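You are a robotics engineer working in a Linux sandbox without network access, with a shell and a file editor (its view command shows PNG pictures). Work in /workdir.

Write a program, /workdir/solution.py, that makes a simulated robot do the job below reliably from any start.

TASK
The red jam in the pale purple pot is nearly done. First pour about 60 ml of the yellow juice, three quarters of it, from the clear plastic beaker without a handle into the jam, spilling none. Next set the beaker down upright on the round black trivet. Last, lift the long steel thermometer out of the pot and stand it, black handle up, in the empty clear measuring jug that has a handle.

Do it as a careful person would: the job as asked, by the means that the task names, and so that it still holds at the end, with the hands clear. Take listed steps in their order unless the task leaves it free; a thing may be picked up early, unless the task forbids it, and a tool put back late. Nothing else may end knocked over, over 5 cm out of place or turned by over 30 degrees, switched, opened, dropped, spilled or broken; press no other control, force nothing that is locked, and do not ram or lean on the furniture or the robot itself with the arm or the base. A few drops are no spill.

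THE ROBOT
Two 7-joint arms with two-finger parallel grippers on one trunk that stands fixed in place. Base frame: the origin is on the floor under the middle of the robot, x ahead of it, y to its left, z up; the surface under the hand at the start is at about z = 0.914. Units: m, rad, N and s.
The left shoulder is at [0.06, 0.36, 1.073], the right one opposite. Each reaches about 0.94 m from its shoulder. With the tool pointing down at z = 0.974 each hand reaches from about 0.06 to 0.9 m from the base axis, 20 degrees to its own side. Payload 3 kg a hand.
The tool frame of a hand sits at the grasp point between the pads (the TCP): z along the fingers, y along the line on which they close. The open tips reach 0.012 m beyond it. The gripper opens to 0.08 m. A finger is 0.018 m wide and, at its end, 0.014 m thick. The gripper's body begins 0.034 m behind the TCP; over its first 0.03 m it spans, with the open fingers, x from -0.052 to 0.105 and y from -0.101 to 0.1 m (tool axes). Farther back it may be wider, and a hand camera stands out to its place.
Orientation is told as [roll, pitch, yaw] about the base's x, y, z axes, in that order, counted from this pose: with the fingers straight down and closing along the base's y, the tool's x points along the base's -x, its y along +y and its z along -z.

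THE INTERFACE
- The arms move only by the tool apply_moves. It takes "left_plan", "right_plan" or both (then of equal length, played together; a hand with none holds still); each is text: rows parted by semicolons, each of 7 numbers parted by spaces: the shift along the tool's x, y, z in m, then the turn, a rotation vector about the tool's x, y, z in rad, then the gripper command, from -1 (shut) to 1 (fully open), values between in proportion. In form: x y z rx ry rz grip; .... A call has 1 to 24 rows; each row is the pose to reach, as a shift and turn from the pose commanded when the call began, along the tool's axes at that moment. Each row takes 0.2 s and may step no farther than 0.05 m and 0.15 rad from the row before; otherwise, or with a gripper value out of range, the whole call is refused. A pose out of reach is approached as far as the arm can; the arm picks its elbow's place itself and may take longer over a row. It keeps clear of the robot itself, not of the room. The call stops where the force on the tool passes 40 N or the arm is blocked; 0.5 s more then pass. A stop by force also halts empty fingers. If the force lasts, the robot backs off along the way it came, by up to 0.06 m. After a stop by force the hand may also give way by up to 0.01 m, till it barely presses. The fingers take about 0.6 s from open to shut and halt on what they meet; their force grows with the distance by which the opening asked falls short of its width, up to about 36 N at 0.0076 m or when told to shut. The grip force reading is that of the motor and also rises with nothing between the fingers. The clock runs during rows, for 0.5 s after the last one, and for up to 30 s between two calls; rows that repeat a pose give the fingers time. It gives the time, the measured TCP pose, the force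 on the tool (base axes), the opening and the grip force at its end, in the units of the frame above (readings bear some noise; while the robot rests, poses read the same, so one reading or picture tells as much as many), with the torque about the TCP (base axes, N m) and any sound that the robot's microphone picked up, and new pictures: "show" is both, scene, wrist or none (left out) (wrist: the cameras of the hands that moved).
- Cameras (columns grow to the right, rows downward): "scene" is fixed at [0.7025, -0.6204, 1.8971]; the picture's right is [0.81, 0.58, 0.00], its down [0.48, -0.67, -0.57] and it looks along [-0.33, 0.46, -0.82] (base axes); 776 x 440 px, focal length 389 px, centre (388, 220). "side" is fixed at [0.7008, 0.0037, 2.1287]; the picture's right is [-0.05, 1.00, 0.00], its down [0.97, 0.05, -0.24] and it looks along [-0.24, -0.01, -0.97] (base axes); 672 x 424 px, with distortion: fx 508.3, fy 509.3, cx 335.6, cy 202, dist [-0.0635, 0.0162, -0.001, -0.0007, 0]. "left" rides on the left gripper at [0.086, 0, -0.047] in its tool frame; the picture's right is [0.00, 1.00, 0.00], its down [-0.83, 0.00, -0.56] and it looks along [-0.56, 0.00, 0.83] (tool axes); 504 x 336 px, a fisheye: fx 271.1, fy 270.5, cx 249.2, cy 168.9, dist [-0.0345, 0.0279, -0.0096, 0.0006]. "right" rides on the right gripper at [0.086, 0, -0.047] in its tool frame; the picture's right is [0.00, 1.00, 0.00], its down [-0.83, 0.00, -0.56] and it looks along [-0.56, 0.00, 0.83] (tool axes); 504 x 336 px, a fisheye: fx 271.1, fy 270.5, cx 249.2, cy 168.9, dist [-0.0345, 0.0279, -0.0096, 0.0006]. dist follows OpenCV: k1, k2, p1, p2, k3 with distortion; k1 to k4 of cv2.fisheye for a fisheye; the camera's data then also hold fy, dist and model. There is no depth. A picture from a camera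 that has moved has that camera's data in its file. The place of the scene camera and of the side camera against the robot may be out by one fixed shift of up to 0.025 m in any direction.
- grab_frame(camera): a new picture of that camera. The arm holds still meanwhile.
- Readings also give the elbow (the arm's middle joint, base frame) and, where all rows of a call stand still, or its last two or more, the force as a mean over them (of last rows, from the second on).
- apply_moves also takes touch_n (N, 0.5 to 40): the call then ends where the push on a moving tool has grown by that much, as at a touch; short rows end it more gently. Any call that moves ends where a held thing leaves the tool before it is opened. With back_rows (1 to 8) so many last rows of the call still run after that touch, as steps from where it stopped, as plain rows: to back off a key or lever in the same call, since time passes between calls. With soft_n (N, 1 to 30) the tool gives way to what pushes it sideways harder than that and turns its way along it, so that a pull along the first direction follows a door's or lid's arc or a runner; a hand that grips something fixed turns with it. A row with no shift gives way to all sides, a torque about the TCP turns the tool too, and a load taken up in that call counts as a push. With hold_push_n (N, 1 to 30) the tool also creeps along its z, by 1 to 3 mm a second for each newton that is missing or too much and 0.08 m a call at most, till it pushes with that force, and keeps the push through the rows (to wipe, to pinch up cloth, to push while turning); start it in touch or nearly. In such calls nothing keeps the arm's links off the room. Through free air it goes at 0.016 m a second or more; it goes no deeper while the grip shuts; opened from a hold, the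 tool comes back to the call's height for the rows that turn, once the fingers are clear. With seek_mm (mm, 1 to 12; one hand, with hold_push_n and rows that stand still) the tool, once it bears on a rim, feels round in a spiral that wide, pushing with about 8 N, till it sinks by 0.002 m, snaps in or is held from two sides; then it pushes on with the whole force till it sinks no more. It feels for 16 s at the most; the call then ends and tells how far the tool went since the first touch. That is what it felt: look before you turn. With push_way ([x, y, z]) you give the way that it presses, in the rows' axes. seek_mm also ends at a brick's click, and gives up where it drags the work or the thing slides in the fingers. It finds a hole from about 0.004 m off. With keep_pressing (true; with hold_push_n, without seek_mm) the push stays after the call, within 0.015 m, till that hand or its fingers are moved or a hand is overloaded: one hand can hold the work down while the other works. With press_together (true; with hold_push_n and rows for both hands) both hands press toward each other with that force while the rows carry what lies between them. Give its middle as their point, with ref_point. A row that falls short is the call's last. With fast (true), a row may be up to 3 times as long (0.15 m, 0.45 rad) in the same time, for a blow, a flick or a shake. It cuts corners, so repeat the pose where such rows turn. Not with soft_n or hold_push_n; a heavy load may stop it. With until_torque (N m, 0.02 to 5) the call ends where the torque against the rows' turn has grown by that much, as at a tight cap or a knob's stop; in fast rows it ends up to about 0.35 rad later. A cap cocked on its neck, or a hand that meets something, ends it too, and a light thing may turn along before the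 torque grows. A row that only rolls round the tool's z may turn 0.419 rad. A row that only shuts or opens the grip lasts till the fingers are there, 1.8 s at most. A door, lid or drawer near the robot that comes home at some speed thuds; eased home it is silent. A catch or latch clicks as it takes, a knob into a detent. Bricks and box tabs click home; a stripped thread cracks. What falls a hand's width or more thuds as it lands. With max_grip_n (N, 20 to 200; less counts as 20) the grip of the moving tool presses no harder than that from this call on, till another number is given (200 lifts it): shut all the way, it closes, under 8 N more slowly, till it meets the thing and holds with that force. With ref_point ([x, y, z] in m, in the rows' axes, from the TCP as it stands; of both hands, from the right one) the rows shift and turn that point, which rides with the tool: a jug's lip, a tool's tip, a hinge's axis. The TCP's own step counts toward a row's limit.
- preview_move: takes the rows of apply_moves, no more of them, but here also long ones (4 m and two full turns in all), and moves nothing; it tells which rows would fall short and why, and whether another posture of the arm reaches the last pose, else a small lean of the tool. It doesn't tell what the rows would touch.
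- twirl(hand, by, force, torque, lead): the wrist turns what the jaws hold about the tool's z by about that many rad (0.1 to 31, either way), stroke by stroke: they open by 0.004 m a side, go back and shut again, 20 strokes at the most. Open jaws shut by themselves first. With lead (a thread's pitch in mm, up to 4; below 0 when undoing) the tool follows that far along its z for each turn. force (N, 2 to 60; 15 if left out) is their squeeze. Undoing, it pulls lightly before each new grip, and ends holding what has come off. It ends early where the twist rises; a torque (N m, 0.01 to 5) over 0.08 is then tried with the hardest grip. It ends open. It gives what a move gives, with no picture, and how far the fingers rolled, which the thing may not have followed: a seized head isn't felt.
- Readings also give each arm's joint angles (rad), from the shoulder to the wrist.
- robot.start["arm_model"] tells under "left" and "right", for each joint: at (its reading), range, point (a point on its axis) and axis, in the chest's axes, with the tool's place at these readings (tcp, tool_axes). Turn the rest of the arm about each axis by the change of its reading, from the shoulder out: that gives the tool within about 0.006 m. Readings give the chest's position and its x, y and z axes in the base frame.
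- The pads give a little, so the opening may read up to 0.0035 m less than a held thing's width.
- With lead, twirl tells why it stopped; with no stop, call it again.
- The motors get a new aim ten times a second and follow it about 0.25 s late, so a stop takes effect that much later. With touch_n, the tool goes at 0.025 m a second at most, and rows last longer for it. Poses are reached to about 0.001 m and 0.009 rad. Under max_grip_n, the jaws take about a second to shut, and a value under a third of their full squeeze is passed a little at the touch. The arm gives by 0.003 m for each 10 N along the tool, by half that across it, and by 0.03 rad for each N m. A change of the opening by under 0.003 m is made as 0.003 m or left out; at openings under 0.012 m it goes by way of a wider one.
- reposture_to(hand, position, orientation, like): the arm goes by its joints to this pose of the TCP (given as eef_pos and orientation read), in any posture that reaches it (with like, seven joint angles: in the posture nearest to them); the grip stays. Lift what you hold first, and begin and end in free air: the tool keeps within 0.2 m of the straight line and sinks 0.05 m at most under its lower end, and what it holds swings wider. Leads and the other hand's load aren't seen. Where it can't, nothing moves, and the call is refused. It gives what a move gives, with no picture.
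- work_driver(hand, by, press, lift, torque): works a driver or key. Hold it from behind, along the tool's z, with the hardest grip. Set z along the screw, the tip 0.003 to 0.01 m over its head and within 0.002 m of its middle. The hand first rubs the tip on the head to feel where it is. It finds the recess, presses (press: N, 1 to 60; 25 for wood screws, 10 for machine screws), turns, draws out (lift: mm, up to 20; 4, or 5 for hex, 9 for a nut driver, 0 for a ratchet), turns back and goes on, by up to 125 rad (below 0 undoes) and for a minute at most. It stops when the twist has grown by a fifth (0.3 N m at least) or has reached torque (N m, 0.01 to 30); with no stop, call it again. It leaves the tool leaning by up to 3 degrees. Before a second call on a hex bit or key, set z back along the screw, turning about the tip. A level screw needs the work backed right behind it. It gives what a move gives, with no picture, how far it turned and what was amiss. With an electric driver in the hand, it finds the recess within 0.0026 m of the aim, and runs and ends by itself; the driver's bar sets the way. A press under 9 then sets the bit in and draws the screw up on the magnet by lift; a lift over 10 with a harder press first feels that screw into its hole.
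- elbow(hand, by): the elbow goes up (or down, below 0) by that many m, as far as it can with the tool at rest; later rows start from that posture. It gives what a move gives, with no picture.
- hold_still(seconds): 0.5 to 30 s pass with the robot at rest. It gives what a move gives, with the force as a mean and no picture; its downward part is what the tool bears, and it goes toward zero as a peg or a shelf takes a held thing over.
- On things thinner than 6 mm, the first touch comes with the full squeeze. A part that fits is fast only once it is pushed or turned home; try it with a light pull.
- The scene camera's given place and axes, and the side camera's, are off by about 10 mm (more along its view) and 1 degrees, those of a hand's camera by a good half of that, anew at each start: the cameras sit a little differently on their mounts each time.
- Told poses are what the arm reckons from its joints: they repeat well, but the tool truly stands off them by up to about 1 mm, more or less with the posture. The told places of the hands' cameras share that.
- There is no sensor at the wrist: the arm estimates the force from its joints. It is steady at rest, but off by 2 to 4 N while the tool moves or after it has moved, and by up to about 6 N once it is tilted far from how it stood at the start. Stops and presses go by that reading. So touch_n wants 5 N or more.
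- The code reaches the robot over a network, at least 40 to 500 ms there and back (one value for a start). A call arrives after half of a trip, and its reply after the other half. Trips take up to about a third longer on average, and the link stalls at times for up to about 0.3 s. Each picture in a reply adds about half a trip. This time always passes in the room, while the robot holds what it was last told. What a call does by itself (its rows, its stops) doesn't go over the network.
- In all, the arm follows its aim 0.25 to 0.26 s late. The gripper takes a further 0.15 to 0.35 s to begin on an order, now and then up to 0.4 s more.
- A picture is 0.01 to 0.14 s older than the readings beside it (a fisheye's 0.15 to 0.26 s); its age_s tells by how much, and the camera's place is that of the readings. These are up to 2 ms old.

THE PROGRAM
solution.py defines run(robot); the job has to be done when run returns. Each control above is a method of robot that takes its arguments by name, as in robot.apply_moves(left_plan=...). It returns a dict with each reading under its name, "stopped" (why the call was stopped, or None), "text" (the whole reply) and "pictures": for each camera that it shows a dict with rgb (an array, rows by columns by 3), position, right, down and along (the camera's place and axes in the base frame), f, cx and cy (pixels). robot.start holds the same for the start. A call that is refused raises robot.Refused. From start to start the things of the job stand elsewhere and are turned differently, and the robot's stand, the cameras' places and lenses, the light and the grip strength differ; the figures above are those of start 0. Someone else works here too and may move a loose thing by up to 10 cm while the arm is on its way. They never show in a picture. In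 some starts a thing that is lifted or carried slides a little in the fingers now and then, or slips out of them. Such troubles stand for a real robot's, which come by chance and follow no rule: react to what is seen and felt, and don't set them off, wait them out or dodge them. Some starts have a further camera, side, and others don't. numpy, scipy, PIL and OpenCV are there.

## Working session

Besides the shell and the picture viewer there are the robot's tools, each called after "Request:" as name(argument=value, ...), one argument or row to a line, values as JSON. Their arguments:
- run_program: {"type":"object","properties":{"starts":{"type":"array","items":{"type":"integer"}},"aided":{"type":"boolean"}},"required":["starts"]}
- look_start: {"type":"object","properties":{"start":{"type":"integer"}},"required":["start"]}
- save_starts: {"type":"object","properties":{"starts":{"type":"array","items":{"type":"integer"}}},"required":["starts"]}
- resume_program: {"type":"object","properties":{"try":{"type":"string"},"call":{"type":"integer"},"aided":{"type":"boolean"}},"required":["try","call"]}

Start 0 reads:
t: 0.0
left_eef_pos: [0.4306, 0.2237, 1.3723]
left_orientation: [0.002, 0.001, 0.002]
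left_wrist_force: [0.0, 0.0, 0.0]
left_torque: [0.0, 0.0, 0.0]
left_grip_width: 0.08
left_finger_force: 0.2
left_joint angles: [0.157, -0.386, 0.136, 1.679, 0.052, 1.847, 0.298]
left_elbow: [0.016, 0.3559, 1.397]
right_eef_pos: [0.4635, -0.1423, 1.2929]
right_orientation: [0.0, 0.0, 0.0]
right_wrist_force: [0.0, 0.0, 0.0]
right_torque: [0.0, 0.0, 0.0]
right_grip_width: 0.08
right_finger_force: 0.1
right_joint angles: [0.321, -0.286, 0.141, 1.806, 0.04, 1.618, 0.459]
right_elbow: [0.0459, -0.3519, 1.3989]
chest position: [0.0001, -0.0001, 1.0728]
chest axes: [[1.0, 0.0, 0.0], [0.0, 1.0, 0.0], [0.0, 0.0, 1.0]]
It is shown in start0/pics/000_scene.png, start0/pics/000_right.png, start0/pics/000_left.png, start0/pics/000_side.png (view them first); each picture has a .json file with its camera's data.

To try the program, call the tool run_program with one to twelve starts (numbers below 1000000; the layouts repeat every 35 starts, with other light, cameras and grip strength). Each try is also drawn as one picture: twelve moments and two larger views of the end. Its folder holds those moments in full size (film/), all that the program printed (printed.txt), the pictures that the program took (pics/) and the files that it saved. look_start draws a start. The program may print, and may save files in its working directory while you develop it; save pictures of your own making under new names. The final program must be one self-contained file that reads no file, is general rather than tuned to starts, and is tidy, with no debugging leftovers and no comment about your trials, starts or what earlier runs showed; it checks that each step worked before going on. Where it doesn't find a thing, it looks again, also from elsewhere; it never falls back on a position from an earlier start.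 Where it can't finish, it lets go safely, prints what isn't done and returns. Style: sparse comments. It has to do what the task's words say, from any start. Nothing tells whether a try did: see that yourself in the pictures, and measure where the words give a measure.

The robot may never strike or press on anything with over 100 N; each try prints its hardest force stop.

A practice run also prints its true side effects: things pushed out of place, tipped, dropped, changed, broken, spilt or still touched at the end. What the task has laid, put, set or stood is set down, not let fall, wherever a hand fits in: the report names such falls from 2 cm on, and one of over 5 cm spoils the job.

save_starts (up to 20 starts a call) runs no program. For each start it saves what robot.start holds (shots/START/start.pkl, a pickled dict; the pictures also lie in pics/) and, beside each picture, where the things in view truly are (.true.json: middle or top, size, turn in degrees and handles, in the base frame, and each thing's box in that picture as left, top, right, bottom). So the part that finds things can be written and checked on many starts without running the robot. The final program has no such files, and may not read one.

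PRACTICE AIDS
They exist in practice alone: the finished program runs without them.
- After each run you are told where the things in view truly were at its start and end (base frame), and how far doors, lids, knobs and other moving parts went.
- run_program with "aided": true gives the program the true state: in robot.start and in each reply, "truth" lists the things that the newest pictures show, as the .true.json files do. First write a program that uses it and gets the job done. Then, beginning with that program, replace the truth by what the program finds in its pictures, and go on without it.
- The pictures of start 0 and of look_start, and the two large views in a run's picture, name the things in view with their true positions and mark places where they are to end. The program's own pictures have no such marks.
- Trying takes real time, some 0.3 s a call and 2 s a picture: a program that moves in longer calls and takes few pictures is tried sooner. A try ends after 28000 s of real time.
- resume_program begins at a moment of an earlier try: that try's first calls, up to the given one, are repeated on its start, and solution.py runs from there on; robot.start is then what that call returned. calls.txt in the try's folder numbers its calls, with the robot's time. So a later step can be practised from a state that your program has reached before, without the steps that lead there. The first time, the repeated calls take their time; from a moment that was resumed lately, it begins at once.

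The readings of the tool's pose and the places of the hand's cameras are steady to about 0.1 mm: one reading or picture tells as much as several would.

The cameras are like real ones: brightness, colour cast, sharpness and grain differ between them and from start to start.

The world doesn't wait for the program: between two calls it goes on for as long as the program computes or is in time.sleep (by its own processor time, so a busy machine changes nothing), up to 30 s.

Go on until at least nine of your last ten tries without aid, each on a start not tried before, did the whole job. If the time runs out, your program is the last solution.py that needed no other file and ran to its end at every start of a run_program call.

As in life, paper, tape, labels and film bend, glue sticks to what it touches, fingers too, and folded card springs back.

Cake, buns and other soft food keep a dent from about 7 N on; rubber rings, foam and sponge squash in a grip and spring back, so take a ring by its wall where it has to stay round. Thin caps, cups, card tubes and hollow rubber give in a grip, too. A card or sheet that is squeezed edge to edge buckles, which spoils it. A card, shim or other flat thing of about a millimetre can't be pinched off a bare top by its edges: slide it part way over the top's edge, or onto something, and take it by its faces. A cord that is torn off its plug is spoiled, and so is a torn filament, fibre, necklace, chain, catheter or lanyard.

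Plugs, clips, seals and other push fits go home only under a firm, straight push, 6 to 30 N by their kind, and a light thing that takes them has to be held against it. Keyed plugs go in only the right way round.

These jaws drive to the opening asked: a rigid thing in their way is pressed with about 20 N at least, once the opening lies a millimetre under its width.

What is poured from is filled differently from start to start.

```bash
cd /workdir; ls -laR . | head -50; cat start0/pics/*.json; python3 -V; nproc; free -g
```

```text
.:
total 16
drwxr-xr-x  4 agent agent 4096 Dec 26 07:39 .
drwxr-xr-x 22 root  root  4096 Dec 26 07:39 ..
drwxr-xr-x  2 agent agent 4096 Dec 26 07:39 pics
drwxr-xr-x  3 agent agent 4096 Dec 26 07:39 start0

./pics:
total 8
drwxr-xr-x 2 agent agent 4096 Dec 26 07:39 .
drwxr-xr-x 4 agent agent 4096 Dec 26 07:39 ..

./start0:
total 12
drwxr-xr-x 3 agent agent 4096 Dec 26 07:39 .
drwxr-xr-x 4 agent agent 4096 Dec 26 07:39 ..
drwxr-xr-x 2 agent agent 4096 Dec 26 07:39 pics

./start0/pics:
total 1636
drwxr-xr-x 2 agent agent   4096 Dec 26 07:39 .
drwxr-xr-x 3 agent agent   4096 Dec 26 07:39 ..
-rw-r--r-- 1 agent agent    270 Jan  1  1970 000_left.json
-rw-r--r-- 1 agent agent 241139 Jan  1  1970 000_left.png
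-rw-r--r-- 1 agent agent    273 Jan  1  1970 000_right.json
-rw-r--r-- 1 agent agent 277761 Jan  1  1970 000_right.png
-rw-r--r-- 1 agent agent    196 Jan  1  1970 000_scene.json
-rw-r--r-- 1 agent agent 676579 Jan  1  1970 000_scene.png
-rw-r--r-- 1 agent agent    277 Jan  1  1970 000_side.json
-rw-r--r-- 1 agent agent 447379 Jan  1  1970 000_side.png
{"position": [0.3455, 0.2226, 1.4191], "right": [-0.002, 1.0, 0.0009], "down": [0.8279, 0.0011, 0.5609], "along": [0.5609, 0.0019, -0.8279], "f": 271.1, "cx": 249.2, "cy": 168.9, "fy": 270.5, "dist": [-0.0345, 0.0279, -0.0096, 0.0006], "model": "fisheye", "age_s": 0.17}{"position": [0.3783, -0.1419, 1.3389], "right": [-0.0006, 1.0, 0.0004], "down": [0.8267, 0.0004, 0.5626], "along": [0.5626, 0.0006, -0.8267], "f": 271.1, "cx": 249.2, "cy": 168.9, "fy": 270.5, "dist": [-0.0345, 0.0279, -0.0096, 0.0006], "model": "fisheye", "age_s": 0.169}{"position": [0.7025, -0.6204, 1.8971], "right": [0.8146, 0.58, 0.0], "down": [0.4767, -0.6694, -0.5698], "along": [-0.3305, 0.4642, -0.8218], "f": 389.4, "cx": 388.0, "cy": 220.0, "age_s": 0.115}{"position": [0.7008, 0.0037, 2.1287], "right": [-0.0482, 0.9988, 0.0], "down": [0.9687, 0.0468, -0.2439], "along": [-0.2436, -0.0118, -0.9698], "f": 508.3, "cx": 335.6, "cy": 202.0, "fy": 509.3, "dist": [-0.0635, 0.0162, -0.001, -0.0007, 0], "model": "radial", "age_s": 0.125}Python 3.13.15
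2
               total        used        free      shared  buff/cache   available
Mem:               3           0           3           0           0           3
Swap:              0           0           0
```

View /workdir/start0/pics/000_scene.png

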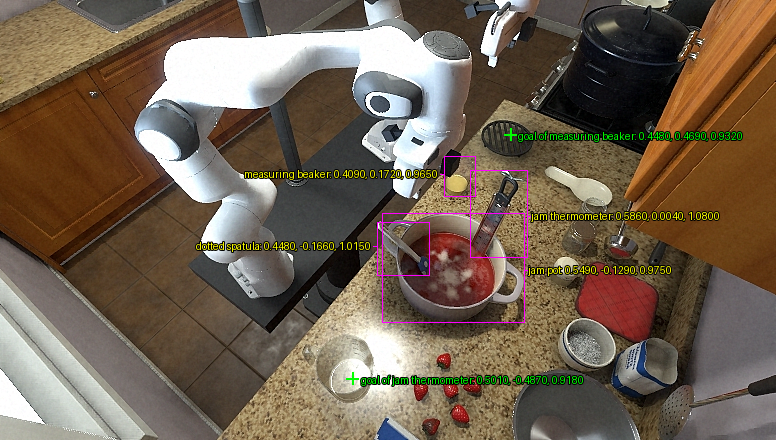

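View /workdir/start0/pics/000_right.png

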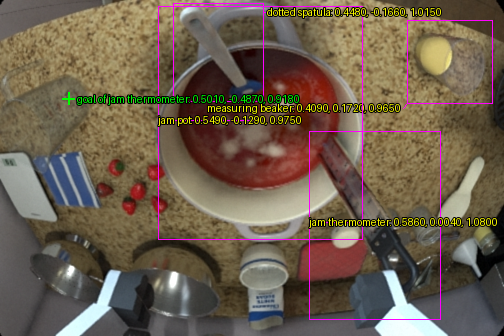

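View /workdir/start0/pics/000_left.png

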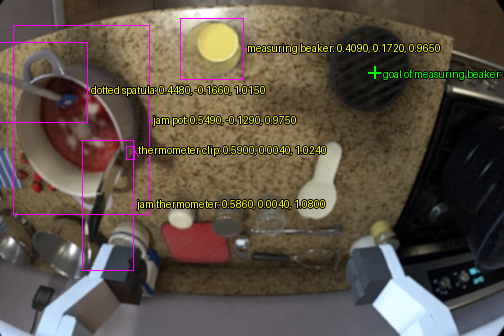

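View /workdir/start0/pics/000_side.png

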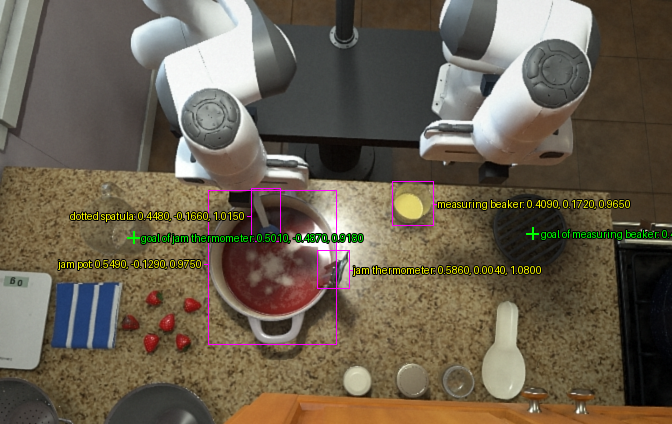

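Request:
save_starts(
  starts=[0,1,2,3,4,5,6,7,8,9,10,11,12,13,14,15,16,17,18,19],
)

```text
shots/0: start.pkl, pics/000_scene.true.json, pics/000_right.true.json, pics/000_left.true.json, pics/000_side.true.json
shots/1: start.pkl, pics/000_scene.true.json, pics/000_right.true.json, pics/000_left.true.json, pics/000_side.true.json
shots/2: start.pkl, pics/000_scene.true.json, pics/000_right.true.json, pics/000_left.true.json, pics/000_side.true.json
shots/3: start.pkl, pics/000_scene.true.json, pics/000_right.true.json, pics/000_left.true.json, pics/000_side.true.json
shots/4: start.pkl, pics/000_scene.true.json, pics/000_right.true.json, pics/000_left.true.json, pics/000_side.true.json
shots/5: start.pkl, pics/000_scene.true.json, pics/000_right.true.json, pics/000_left.true.json, pics/000_side.true.json
shots/6: start.pkl, pics/000_scene.true.json, pics/000_right.true.json, pics/000_left.true.json, pics/000_side.true.json
shots/7: start.pkl, pics/000_scene.true.json, pics/000_right.true.json, pics/000_left.true.json, pics/000_side.true.json
shots/8: start.pkl, pics/000_scene.true.json, pics/000_right.true.json, pics/000_left.true.json, pics/000_side.true.json
shots/9: start.pkl, pics/000_scene.true.json, pics/000_right.true.json, pics/000_left.true.json, pics/000_side.true.json
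shots/10: start.pkl, pics/000_scene.true.json, pics/000_right.true.json, pics/000_left.true.json, pics/000_side.true.json
shots/11: start.pkl, pics/000_scene.true.json, pics/000_right.true.json, pics/000_left.true.json, pics/000_side.true.json
shots/12: start.pkl, pics/000_scene.true.json, pics/000_right.true.json, pics/000_left.true.json, pics/000_side.true.json
shots/13: start.pkl, pics/000_scene.true.json, pics/000_right.true.json, pics/000_left.true.json, pics/000_side.true.json
shots/14: start.pkl, pics/000_scene.true.json, pics/000_right.true.json, pics/000_left.true.json, pics/000_side.true.json
shots/15: start.pkl, pics/000_scene.true.json, pics/000_right.true.json, pics/000_left.true.json, pics/000_side.true.json
shots/16: start.pkl, pics/000_scene.true.json, pics/000_right.true.json, pics/000_left.true.json, pics/000_side.true.json
shots/17: start.pkl, pics/000_scene.true.json, pics/000_right.true.json, pics/000_left.true.json, pics/000_side.true.json
shots/18: start.pkl, pics/000_scene.true.json, pics/000_right.true.json, pics/000_left.true.json, pics/000_side.true.json
shots/19: start.pkl, pics/000_scene.true.json, pics/000_right.true.json, pics/000_left.true.json, pics/000_side.true.json
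```

Request:
look_start(
  start=1,
)

```text
t: 0.0
left_eef_pos: [0.5429, 0.2254, 1.3357]
left_orientation: [0.002, 0.002, 0.0]
left_wrist_force: [0.0, 0.0, 0.0]
left_torque: [0.0, 0.0, 0.0]
left_grip_width: 0.0799
left_finger_force: 0.0
left_joint angles: [0.161, -0.105, 0.101, 1.503, 0.01, 1.744, 0.264]
left_elbow: [0.1069, 0.344, 1.396]
right_eef_pos: [0.4743, -0.1967, 1.3612]
right_orientation: [0.0, -0.004, 0.0]
right_wrist_force: [0.0, 0.0, 0.0]
right_torque: [0.0, 0.0, 0.0]
right_grip_width: 0.0799
right_finger_force: 0.1
right_joint angles: [0.209, -0.253, 0.133, 1.588, 0.033, 1.801, 0.346]
right_elbow: [0.0579, -0.349, 1.399]
chest position: [0.0001, 0.0001, 1.0731]
chest axes: [[1.0, -0.0002, 0.0], [0.0002, 1.0, 0.0], [0.0, 0.0, 1.0]]
pictures: runs/002_start1/pics/000_scene.png, runs/002_start1/pics/000_right.png, runs/002_start1/pics/000_left.png, runs/002_start1/pics/000_side.png
```

Request:
save_starts(
  starts=[20,21,22,23,24,25,26,27,28,29,30,31,32,33,34,35,36,37,38,39],
)

```text
shots/20: start.pkl, pics/000_scene.true.json, pics/000_right.true.json, pics/000_left.true.json, pics/000_side.true.json
shots/21: start.pkl, pics/000_scene.true.json, pics/000_right.true.json, pics/000_left.true.json, pics/000_side.true.json
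shots/22: start.pkl, pics/000_scene.true.json, pics/000_right.true.json, pics/000_left.true.json, pics/000_side.true.json
shots/23: start.pkl, pics/000_scene.true.json, pics/000_right.true.json, pics/000_left.true.json, pics/000_side.true.json
shots/24: start.pkl, pics/000_scene.true.json, pics/000_right.true.json, pics/000_left.true.json, pics/000_side.true.json
shots/25: start.pkl, pics/000_scene.true.json, pics/000_right.true.json, pics/000_left.true.json, pics/000_side.true.json
shots/26: start.pkl, pics/000_scene.true.json, pics/000_right.true.json, pics/000_left.true.json, pics/000_side.true.json
shots/27: start.pkl, pics/000_scene.true.json, pics/000_right.true.json, pics/000_left.true.json, pics/000_side.true.json
shots/28: start.pkl, pics/000_scene.true.json, pics/000_right.true.json, pics/000_left.true.json, pics/000_side.true.json
shots/29: start.pkl, pics/000_scene.true.json, pics/000_right.true.json, pics/000_left.true.json, pics/000_side.true.json
shots/30: start.pkl, pics/000_scene.true.json, pics/000_right.true.json, pics/000_left.true.json, pics/000_side.true.json
shots/31: start.pkl, pics/000_scene.true.json, pics/000_right.true.json, pics/000_left.true.json, pics/000_side.true.json
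shots/32: start.pkl, pics/000_scene.true.json, pics/000_right.true.json, pics/000_left.true.json, pics/000_side.true.json
shots/33: start.pkl, pics/000_scene.true.json, pics/000_right.true.json, pics/000_left.true.json, pics/000_side.true.json
shots/34: start.pkl, pics/000_scene.true.json, pics/000_right.true.json, pics/000_left.true.json, pics/000_side.true.json
shots/35: start.pkl, pics/000_scene.true.json, pics/000_right.true.json, pics/000_left.true.json, pics/000_side.true.json
shots/36: start.pkl, pics/000_scene.true.json, pics/000_right.true.json, pics/000_left.true.json, pics/000_side.true.json
shots/37: start.pkl, pics/000_scene.true.json, pics/000_right.true.json, pics/000_left.true.json, pics/000_side.true.json
shots/38: start.pkl, pics/000_scene.true.json, pics/000_right.true.json, pics/000_left.true.json, pics/000_side.true.json
shots/39: start.pkl, pics/000_scene.true.json, pics/000_right.true.json, pics/000_left.true.json, pics/000_side.true.json
```

```bash
cd /workdir; ls shots/0 shots/0/pics; for c in scene right left side; do echo $c; cat shots/0/pics/000_$c.true.json; echo; done; python3 -c "
import pickle
d=pickle.load(open('shots/0/start.pkl','rb'))
for k,v in d.items():
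    if k=='pictures':
        for c,p in v.items(): print(c,{a:(b.shape if hasattr(b,'shape') and b.ndim>1 else b) for a,b in p.items()})
    else: print(k,repr(v))
"; pip list 2>/dev/null
```

```text
shots/0:
pics
start.pkl

shots/0/pics:
000_left.json
000_left.png
000_left.true.json
000_right.json
000_right.png
000_right.true.json
000_scene.json
000_scene.png
000_scene.true.json
000_side.json
000_side.png
000_side.true.json
scene
{"time_s": 0.0, "things": [{"name": "measuring beaker", "centre": [0.409, 0.172, 0.965], "size": [0.088, 0.086, 0.102], "yaw": -84.0, "tilt": 0, "foot_top_z": [0.914, 1.016], "box": [444, 156, 475, 196]}, {"name": "jam pot", "centre": [0.549, -0.129, 0.975], "size": [0.368, 0.274, 0.122], "yaw": 3.0, "tilt": 0, "foot_top_z": [0.914, 1.036], "handles": [[0.725, -0.107, 1.027], [0.373, -0.151, 1.027]], "box": [382, 213, 524, 322]}, {"name": "trivet", "top": [0.448, 0.469, 0.932], "size": [0.122, 0.122], "yaw": -57.0}, {"name": "jam thermometer", "centre": [0.586, 0.004, 1.08], "size": [0.07, 0.024, 0.327], "yaw": -16.0, "tilt": 8, "foot_top_z": [0.917, 1.244], "box": [470, 170, 527, 257]}, {"name": "measuring jug", "top": [0.501, -0.487, 0.918], "size": [0.072, 0.072], "yaw": -166.0}, {"name": "dotted spatula", "centre": [0.448, -0.166, 1.015], "size": [0.052, 0.01, 0.25], "yaw": 111.0, "tilt": 40, "foot_top_z": [0.916, 1.114], "box": [377, 222, 429, 275]}, {"name": "thermometer clip", "centre": [0.59, 0.004, 1.024], "moves": "turns", "axis": [0.96, -0.28, 0.0], "pivot": [0.592, 0.009, 1.046], "now": -7.7, "shut_open": [-19.0, 25.0]}]}
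right
{"time_s": 0.0, "things": [{"name": "measuring beaker", "centre": [0.409, 0.172, 0.965], "size": [0.088, 0.086, 0.102], "yaw": -84.0, "tilt": 0, "foot_top_z": [0.914, 1.016], "box": [407, 20, 492, 103]}, {"name": "jam pot", "centre": [0.549, -0.129, 0.975], "size": [0.368, 0.274, 0.122], "yaw": 3.0, "tilt": 0, "foot_top_z": [0.914, 1.036], "handles": [[0.725, -0.107, 1.027], [0.373, -0.151, 1.027]], "box": [158, 6, 362, 239]}, {"name": "trivet", "top": [0.448, 0.469, 0.932], "size": [0.122, 0.122], "yaw": -57.0}, {"name": "jam thermometer", "centre": [0.586, 0.004, 1.08], "size": [0.07, 0.024, 0.327], "yaw": -16.0, "tilt": 8, "foot_top_z": [0.917, 1.244], "box": [309, 131, 440, 319]}, {"name": "measuring jug", "top": [0.501, -0.487, 0.918], "size": [0.072, 0.072], "yaw": -166.0}, {"name": "dotted spatula", "centre": [0.448, -0.166, 1.015], "size": [0.052, 0.01, 0.25], "yaw": 111.0, "tilt": 40, "foot_top_z": [0.916, 1.114], "box": [173, 3, 263, 101]}, {"name": "thermometer clip", "centre": [0.59, 0.004, 1.024], "moves": "turns", "axis": [0.96, -0.28, 0.0], "pivot": [0.592, 0.009, 1.046], "now": -7.7, "shut_open": [-19.0, 25.0]}]}
left
{"time_s": 0.0, "things": [{"name": "measuring beaker", "centre": [0.409, 0.172, 0.965], "size": [0.088, 0.086, 0.102], "yaw": -84.0, "tilt": 0, "foot_top_z": [0.914, 1.016], "box": [180, 18, 243, 79]}, {"name": "jam pot", "centre": [0.549, -0.129, 0.975], "size": [0.368, 0.274, 0.122], "yaw": 3.0, "tilt": 0, "foot_top_z": [0.914, 1.036], "handles": [[0.725, -0.107, 1.027], [0.373, -0.151, 1.027]], "box": [13, 25, 149, 214]}, {"name": "trivet", "top": [0.448, 0.469, 0.932], "size": [0.122, 0.122], "yaw": -57.0}, {"name": "jam thermometer", "centre": [0.586, 0.004, 1.08], "size": [0.07, 0.024, 0.327], "yaw": -16.0, "tilt": 8, "foot_top_z":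 [0.917, 1.244], "box": [82, 140, 133, 270]}, {"name": "measuring jug", "top": [0.501, -0.487, 0.918], "size": [0.072, 0.072], "yaw": -166.0}, {"name": "dotted spatula", "centre": [0.448, -0.166, 1.015], "size": [0.052, 0.01, 0.25], "yaw": 111.0, "tilt": 40, "foot_top_z": [0.916, 1.114], "box": [-17, 42, 87, 122]}, {"name": "thermometer clip", "centre": [0.59, 0.004, 1.024], "moves": "turns", "axis": [0.96, -0.28, 0.0], "pivot": [0.592, 0.009, 1.046], "now": -7.7, "shut_open": [-19.0, 25.0], "box": [126, 146, 134, 159]}]}
side
{"time_s": 0.0, "things": [{"name": "measuring beaker", "centre": [0.409, 0.172, 0.965], "size": [0.088, 0.086, 0.102], "yaw": -84.0, "tilt": 0, "foot_top_z": [0.914, 1.016], "box": [392, 181, 433, 225]}, {"name": "jam pot", "centre": [0.549, -0.129, 0.975], "size": [0.368, 0.274, 0.122], "yaw": 3.0, "tilt": 0, "foot_top_z": [0.914, 1.036], "handles": [[0.725, -0.107, 1.027], [0.373, -0.151, 1.027]], "box": [208, 190, 336, 344]}, {"name": "trivet", "top": [0.448, 0.469, 0.932], "size": [0.122, 0.122], "yaw": -57.0}, {"name": "jam thermometer", "centre": [0.586, 0.004, 1.08], "size": [0.07, 0.024, 0.327], "yaw": -16.0, "tilt": 8, "foot_top_z": [0.917, 1.244], "box": [317, 250, 349, 288]}, {"name": "measuring jug", "top": [0.501, -0.487, 0.918], "size": [0.072, 0.072], "yaw": -166.0}, {"name": "dotted spatula", "centre": [0.448, -0.166, 1.015], "size": [0.052, 0.01, 0.25], "yaw": 111.0, "tilt": 40, "foot_top_z": [0.916, 1.114], "box": [251, 188, 280, 241]}, {"name": "thermometer clip", "centre": [0.59, 0.004, 1.024], "moves": "turns", "axis": [0.96, -0.28, 0.0], "pivot": [0.592, 0.009, 1.046], "now": -7.7, "shut_open": [-19.0, 25.0]}]}
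stopped None
text 't: 0.0\nleft_eef_pos: [0.4306, 0.2237, 1.3723]\nleft_orientation: [0.002, 0.001, 0.002]\nleft_wrist_force: [0.0, 0.0, 0.0]\nleft_torque: [0.0, 0.0, 0.0]\nleft_grip_width: 0.08\nleft_finger_force: 0.2\nleft_joint angles: [0.157, -0.386, 0.136, 1.679, 0.052, 1.847, 0.298]\nleft_elbow: [0.016, 0.3559, 1.397]\nright_eef_pos: [0.4635, -0.1423, 1.2929]\nright_orientation: [0.0, 0.0, 0.0]\nright_wrist_force: [0.0, 0.0, 0.0]\nright_torque: [0.0, 0.0, 0.0]\nright_grip_width: 0.08\nright_finger_force: 0.1\nright_joint angles: [0.321, -0.286, 0.141, 1.806, 0.04, 1.618, 0.459]\nright_elbow: [0.0459, -0.3519, 1.3989]\nchest position: [0.0001, -0.0001, 1.0728]\nchest axes: [[1.0, 0.0, 0.0], [0.0, 1.0, 0.0], [0.0, 0.0, 1.0]]'
t 0.0
left_eef_pos [0.4306, 0.2237, 1.3723]
left_orientation [0.002, 0.001, 0.002]
left_wrist_force [0.0, 0.0, 0.0]
left_torque [0.0, 0.0, 0.0]
left_grip_width 0.08
left_finger_force 0.2
left_joint angles [0.157, -0.386, 0.136, 1.679, 0.052, 1.847, 0.298]
left_elbow [0.016, 0.3559, 1.397]
right_eef_pos [0.4635, -0.1423, 1.2929]
right_orientation [0.0, 0.0, 0.0]
right_wrist_force [0.0, 0.0, 0.0]
right_torque [0.0, 0.0, 0.0]
right_grip_width 0.08
right_finger_force 0.1
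right_joint angles [0.321, -0.286, 0.141, 1.806, 0.04, 1.618, 0.459]
right_elbow [0.0459, -0.3519, 1.3989]
chest position [0.0001, -0.0001, 1.0728]
chest axes [[1.0, 0.0, 0.0], [0.0, 1.0, 0.0], [0.0, 0.0, 1.0]]
scene {'position': array([ 0.7025, -0.6204,  1.8971]), 'right': array([0.8146, 0.58  , 0.    ]), 'down': array([ 0.4767, -0.6694, -0.5698]), 'along': array([-0.3305,  0.4642, -0.8218]), 'f': 389.4, 'cx': 388.0, 'cy': 220.0, 'age_s': 0.115, 'rgb': (440, 776, 3)}
right {'position': array([ 0.3783, -0.1419,  1.3389]), 'right': array([-6.e-04,  1.e+00,  4.e-04]), 'down': array([8.267e-01, 4.000e-04, 5.626e-01]), 'along': array([ 5.626e-01,  6.000e-04, -8.267e-01]), 'f': 271.1, 'cx': 249.2, 'cy': 168.9, 'fy': 270.5, 'dist': array([-0.0345,  0.0279, -0.0096,  0.0006]), 'model': 'fisheye', 'age_s': 0.169, 'rgb': (336, 504, 3)}
left {'position': array([0.3455, 0.2226, 1.4191]), 'right': array([-2.e-03,  1.e+00,  9.e-04]), 'down': array([0.8279, 0.0011, 0.5609]), 'along': array([ 0.5609,  0.0019, -0.8279]), 'f': 271.1, 'cx': 249.2, 'cy': 168.9, 'fy': 270.5, 'dist': array([-0.0345,  0.0279, -0.0096,  0.0006]), 'model': 'fisheye', 'age_s': 0.17, 'rgb': (336, 504, 3)}
side {'position': array([0.7008, 0.0037, 2.1287]), 'right': array([-0.0482,  0.9988,  0.    ]), 'down': array([ 0.9687,  0.0468, -0.2439]), 'along': array([-0.2436, -0.0118, -0.9698]), 'f': 508.3, 'cx': 335.6, 'cy': 202.0, 'fy': 509.3, 'dist': array([-0.0635,  0.0162, -0.001 , -0.0007,  0.    ]), 'model': 'radial', 'age_s': 0.125, 'rgb': (424, 672, 3)}
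arm_model {'left': {'at': [0.15708, -0.38502, 0.13666, 1.67918, 0.05288, 1.84603, 0.29915], 'range': [[-2.86234, 2.86234], [-1.72788, 1.72788], [-2.86234, 2.86234], [0.10472, 3.03687], [-2.86234, 2.86234], [-0.57596, 3.12414], [-3.64774, 2.07694]], 'point': [[0.06, 0.36, 0.0], [0.06, 0.36, 0.0], [-0.0572, 0.3786, 0.2929], [0.0159, 0.3556, 0.3236], [0.3468, 0.2493, 0.5064], [0.3468, 0.2493, 0.5064], [0.4307, 0.2236, 0.3992]], 'axis': [[0.0, 0.0, -1.0], [0.1564, 0.9877, 0.0], [0.3709, -0.0587, -0.9268], [0.2797, 0.9587, 0.0512], [-0.9205, 0.2829, -0.2697], [0.2937, 0.9559, 0.0003], [0.0021, -0.0009, 1.0]], 'slides': [False, False, False, False, False, False, False], 'tcp': [0.4305, 0.2237, 0.2992], 'tool_axes': [[-1.0, -0.0011, 0.0021], [-0.0011, 1.0, 0.0009], [-0.0021, 0.0009, -1.0]]}, 'right': {'at': [0.32149, -0.28658, 0.14102, 1.80676, 0.04014, 1.61844, 0.45902], 'range': [[-2.86234, 2.86234], [-1.72788, 1.72788], [-2.86234, 2.86234], [0.10472, 3.03687], [-2.86234, 2.86234], [-0.57596, 3.12414], [-3.64774, 2.07694]], 'point': [[0.06, -0.36, 0.0], [0.06, -0.36, 0.0], [-0.0248, -0.3882, 0.3031], [0.0459, -0.3525, 0.3262], [0.3848, -0.1814, 0.4269], [0.3848, -0.1814, 0.4269], [0.4637, -0.1424, 0.3199]], 'axis': [[0.0, 0.0, 1.0], [-0.316, 0.9488, 0.0], [-0.2682, -0.0893, 0.9592], [-0.4407, 0.8968, -0.0397], [0.8956, 0.4423, 0.0478], [-0.4428, 0.8966, 0.0003], [0.0, 0.0004, -1.0]], 'slides': [False, False, False, False, False, False, False], 'tcp': [0.4637, -0.1424, 0.2199], 'tool_axes': [[-1.0, 0.0003, 0.0], [0.0003, 1.0, 0.0004], [0.0, 0.0004, -1.0]]}}
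```

```bash
cd /workdir; cat > tab.py <<'E'
import json,pickle,glob,numpy as np
for s in range(40):
    T={}
    for f in glob.glob(f'shots/{s}/pics/*.true.json'):
        for t in json.load(open(f))['things']: T[t['name']]=t
    d=pickle.load(open(f'shots/{s}/start.pkl','rb'))
    b=T['measuring beaker'];p=T['jam pot'];th=T['jam thermometer'];j=T.get('measuring jug');tr=T.get('trivet');sp=T.get('dotted spatula');c=T.get('thermometer clip')
    print(s,'B',b['centre'],b['size'],b['yaw'],'| P',p['centre'],p['size'],p['yaw'],'| Th',th['centre'],th['yaw'],th['tilt'],'| J',j and (j['top'],j['size'],j['yaw']),'| Tr',tr and (tr['top'],tr['size']),'| Sp',sp and sp['centre'], c and c['now'], [k for k in T if k not in('measuring beaker','jam pot','jam thermometer','measuring jug','trivet','dotted spatula','thermometer clip')])
for s in range(40):
    d=pickle.load(open(f'shots/{s}/start.pkl','rb'))
    P=d['pictures']
    print(s,d['left_eef_pos'],d['right_eef_pos'],d['chest position'],list(P),P['scene']['position'],P['scene']['f'],P['scene']['rgb'].shape,P['left']['f'],P['left']['rgb'].shape,P['side']['position'] if 'side' in P else None)
E
python3 tab.py; python3 -c "
import cv2,scipy,numpy,PIL;print(cv2.__version__,scipy.__version__,numpy.__version__,PIL.__version__)"; python3 -c "import matplotlib"; python3 -c "import torch"; python3 -c "import sklearn"; which gcc g++ cc
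```

```text
0 B [0.409, 0.172, 0.965] [0.088, 0.086, 0.102] -84.0 | P [0.549, -0.129, 0.975] [0.368, 0.274, 0.122] 3.0 | Th [0.586, 0.004, 1.08] -16.0 8 | J ([0.501, -0.487, 0.918], [0.072, 0.072], -166.0) | Tr ([0.448, 0.469, 0.932], [0.122, 0.122]) | Sp [0.448, -0.166, 1.015] -7.7 []
1 B [0.42, 0.203, 0.965] [0.088, 0.086, 0.102] 87.0 | P [0.43, -0.078, 0.975] [0.368, 0.274, 0.122] -7.0 | Th [0.491, 0.046, 1.08] -27.0 8 | J ([0.429, -0.484, 0.918], [0.072, 0.072], -145.0) | Tr ([0.381, 0.389, 0.932], [0.122, 0.122]) | Sp [0.324, -0.096, 1.015] -7.7 ['jar lid', 'open canning jar', 'capped canning jar']
2 B [0.358, 0.117, 0.965] [0.088, 0.086, 0.102] -76.0 | P [0.395, -0.162, 0.975] [0.368, 0.274, 0.122] 3.0 | Th [0.433, -0.029, 1.08] -17.0 8 | J ([0.311, -0.604, 0.918], [0.072, 0.072], -37.0) | Tr ([0.328, 0.316, 0.932], [0.122, 0.122]) | Sp [0.294, -0.198, 1.015] -7.7 ['jar lid', 'strawberry', 'dial', 'skimmer']
3 B [0.35, 0.24, 0.965] [0.088, 0.086, 0.102] -90.0 | P [0.385, -0.015, 0.975] [0.368, 0.274, 0.122] -87.0 | Th [0.519, -0.051, 1.08] -106.0 8 | J ([0.421, -0.466, 0.918], [0.072, 0.072], -170.0) | Tr ([0.384, 0.587, 0.932], [0.122, 0.122]) | Sp [0.348, 0.085, 1.015] None ['strawberry']
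4 B [0.642, 0.231, 0.965] [0.088, 0.086, 0.102] -118.0 | P [0.482, -0.045, 0.975] [0.368, 0.274, 0.122] -81.0 | Th [0.619, -0.067, 1.08] -100.0 8 | J ([0.433, -0.449, 0.918], [0.072, 0.072], -20.0) | Tr ([0.462, 0.432, 0.932], [0.122, 0.122]) | Sp [0.434, 0.051, 1.015] None []
4.12.0 1.16.1 2.3.5 12.3.0Traceback (most recent call last):
  File "/workdir/tab.py", line 8, in <module>
    print(s,'B',b['centre'],b['size'],b['yaw'],'| P',p['centre'],p['size'],p['yaw'],'| Th',th['centre'],th['yaw'],th['tilt'],'| J',j and (j['top'],j['size'],j['yaw']),'| Tr',tr and (tr['top'],tr['size']),'| Sp',sp and sp['centre'], c and c['now'], [k for k in T if k not in('measuring beaker','jam pot','jam thermometer','measuring jug','trivet','dotted spatula','thermometer clip')])
                                                                                                                                                                                      ~~^^^^^^^
KeyError: 'top'
Traceback (most recent call last):
  File "<string>", line 1, in <module>
    import matplotlib
ModuleNotFoundError: No module named 'matplotlib'
Traceback (most recent call last):
  File "<string>", line 1, in <module>
    import torch
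ModuleNotFoundError: No module named 'torch'
Traceback (most recent call last):
  File "<string>", line 1, in <module>
    import sklearn
ModuleNotFoundError: No module named 'sklearn'
which: no gcc in (/usr/local/sbin:/usr/local/bin:/usr/sbin:/usr/bin:/sbin:/bin)
which: no g++ in (/usr/local/sbin:/usr/local/bin:/usr/sbin:/usr/bin:/sbin:/bin)
which: no cc in (/usr/local/sbin:/usr/local/bin:/usr/sbin:/usr/bin:/sbin:/bin)
```

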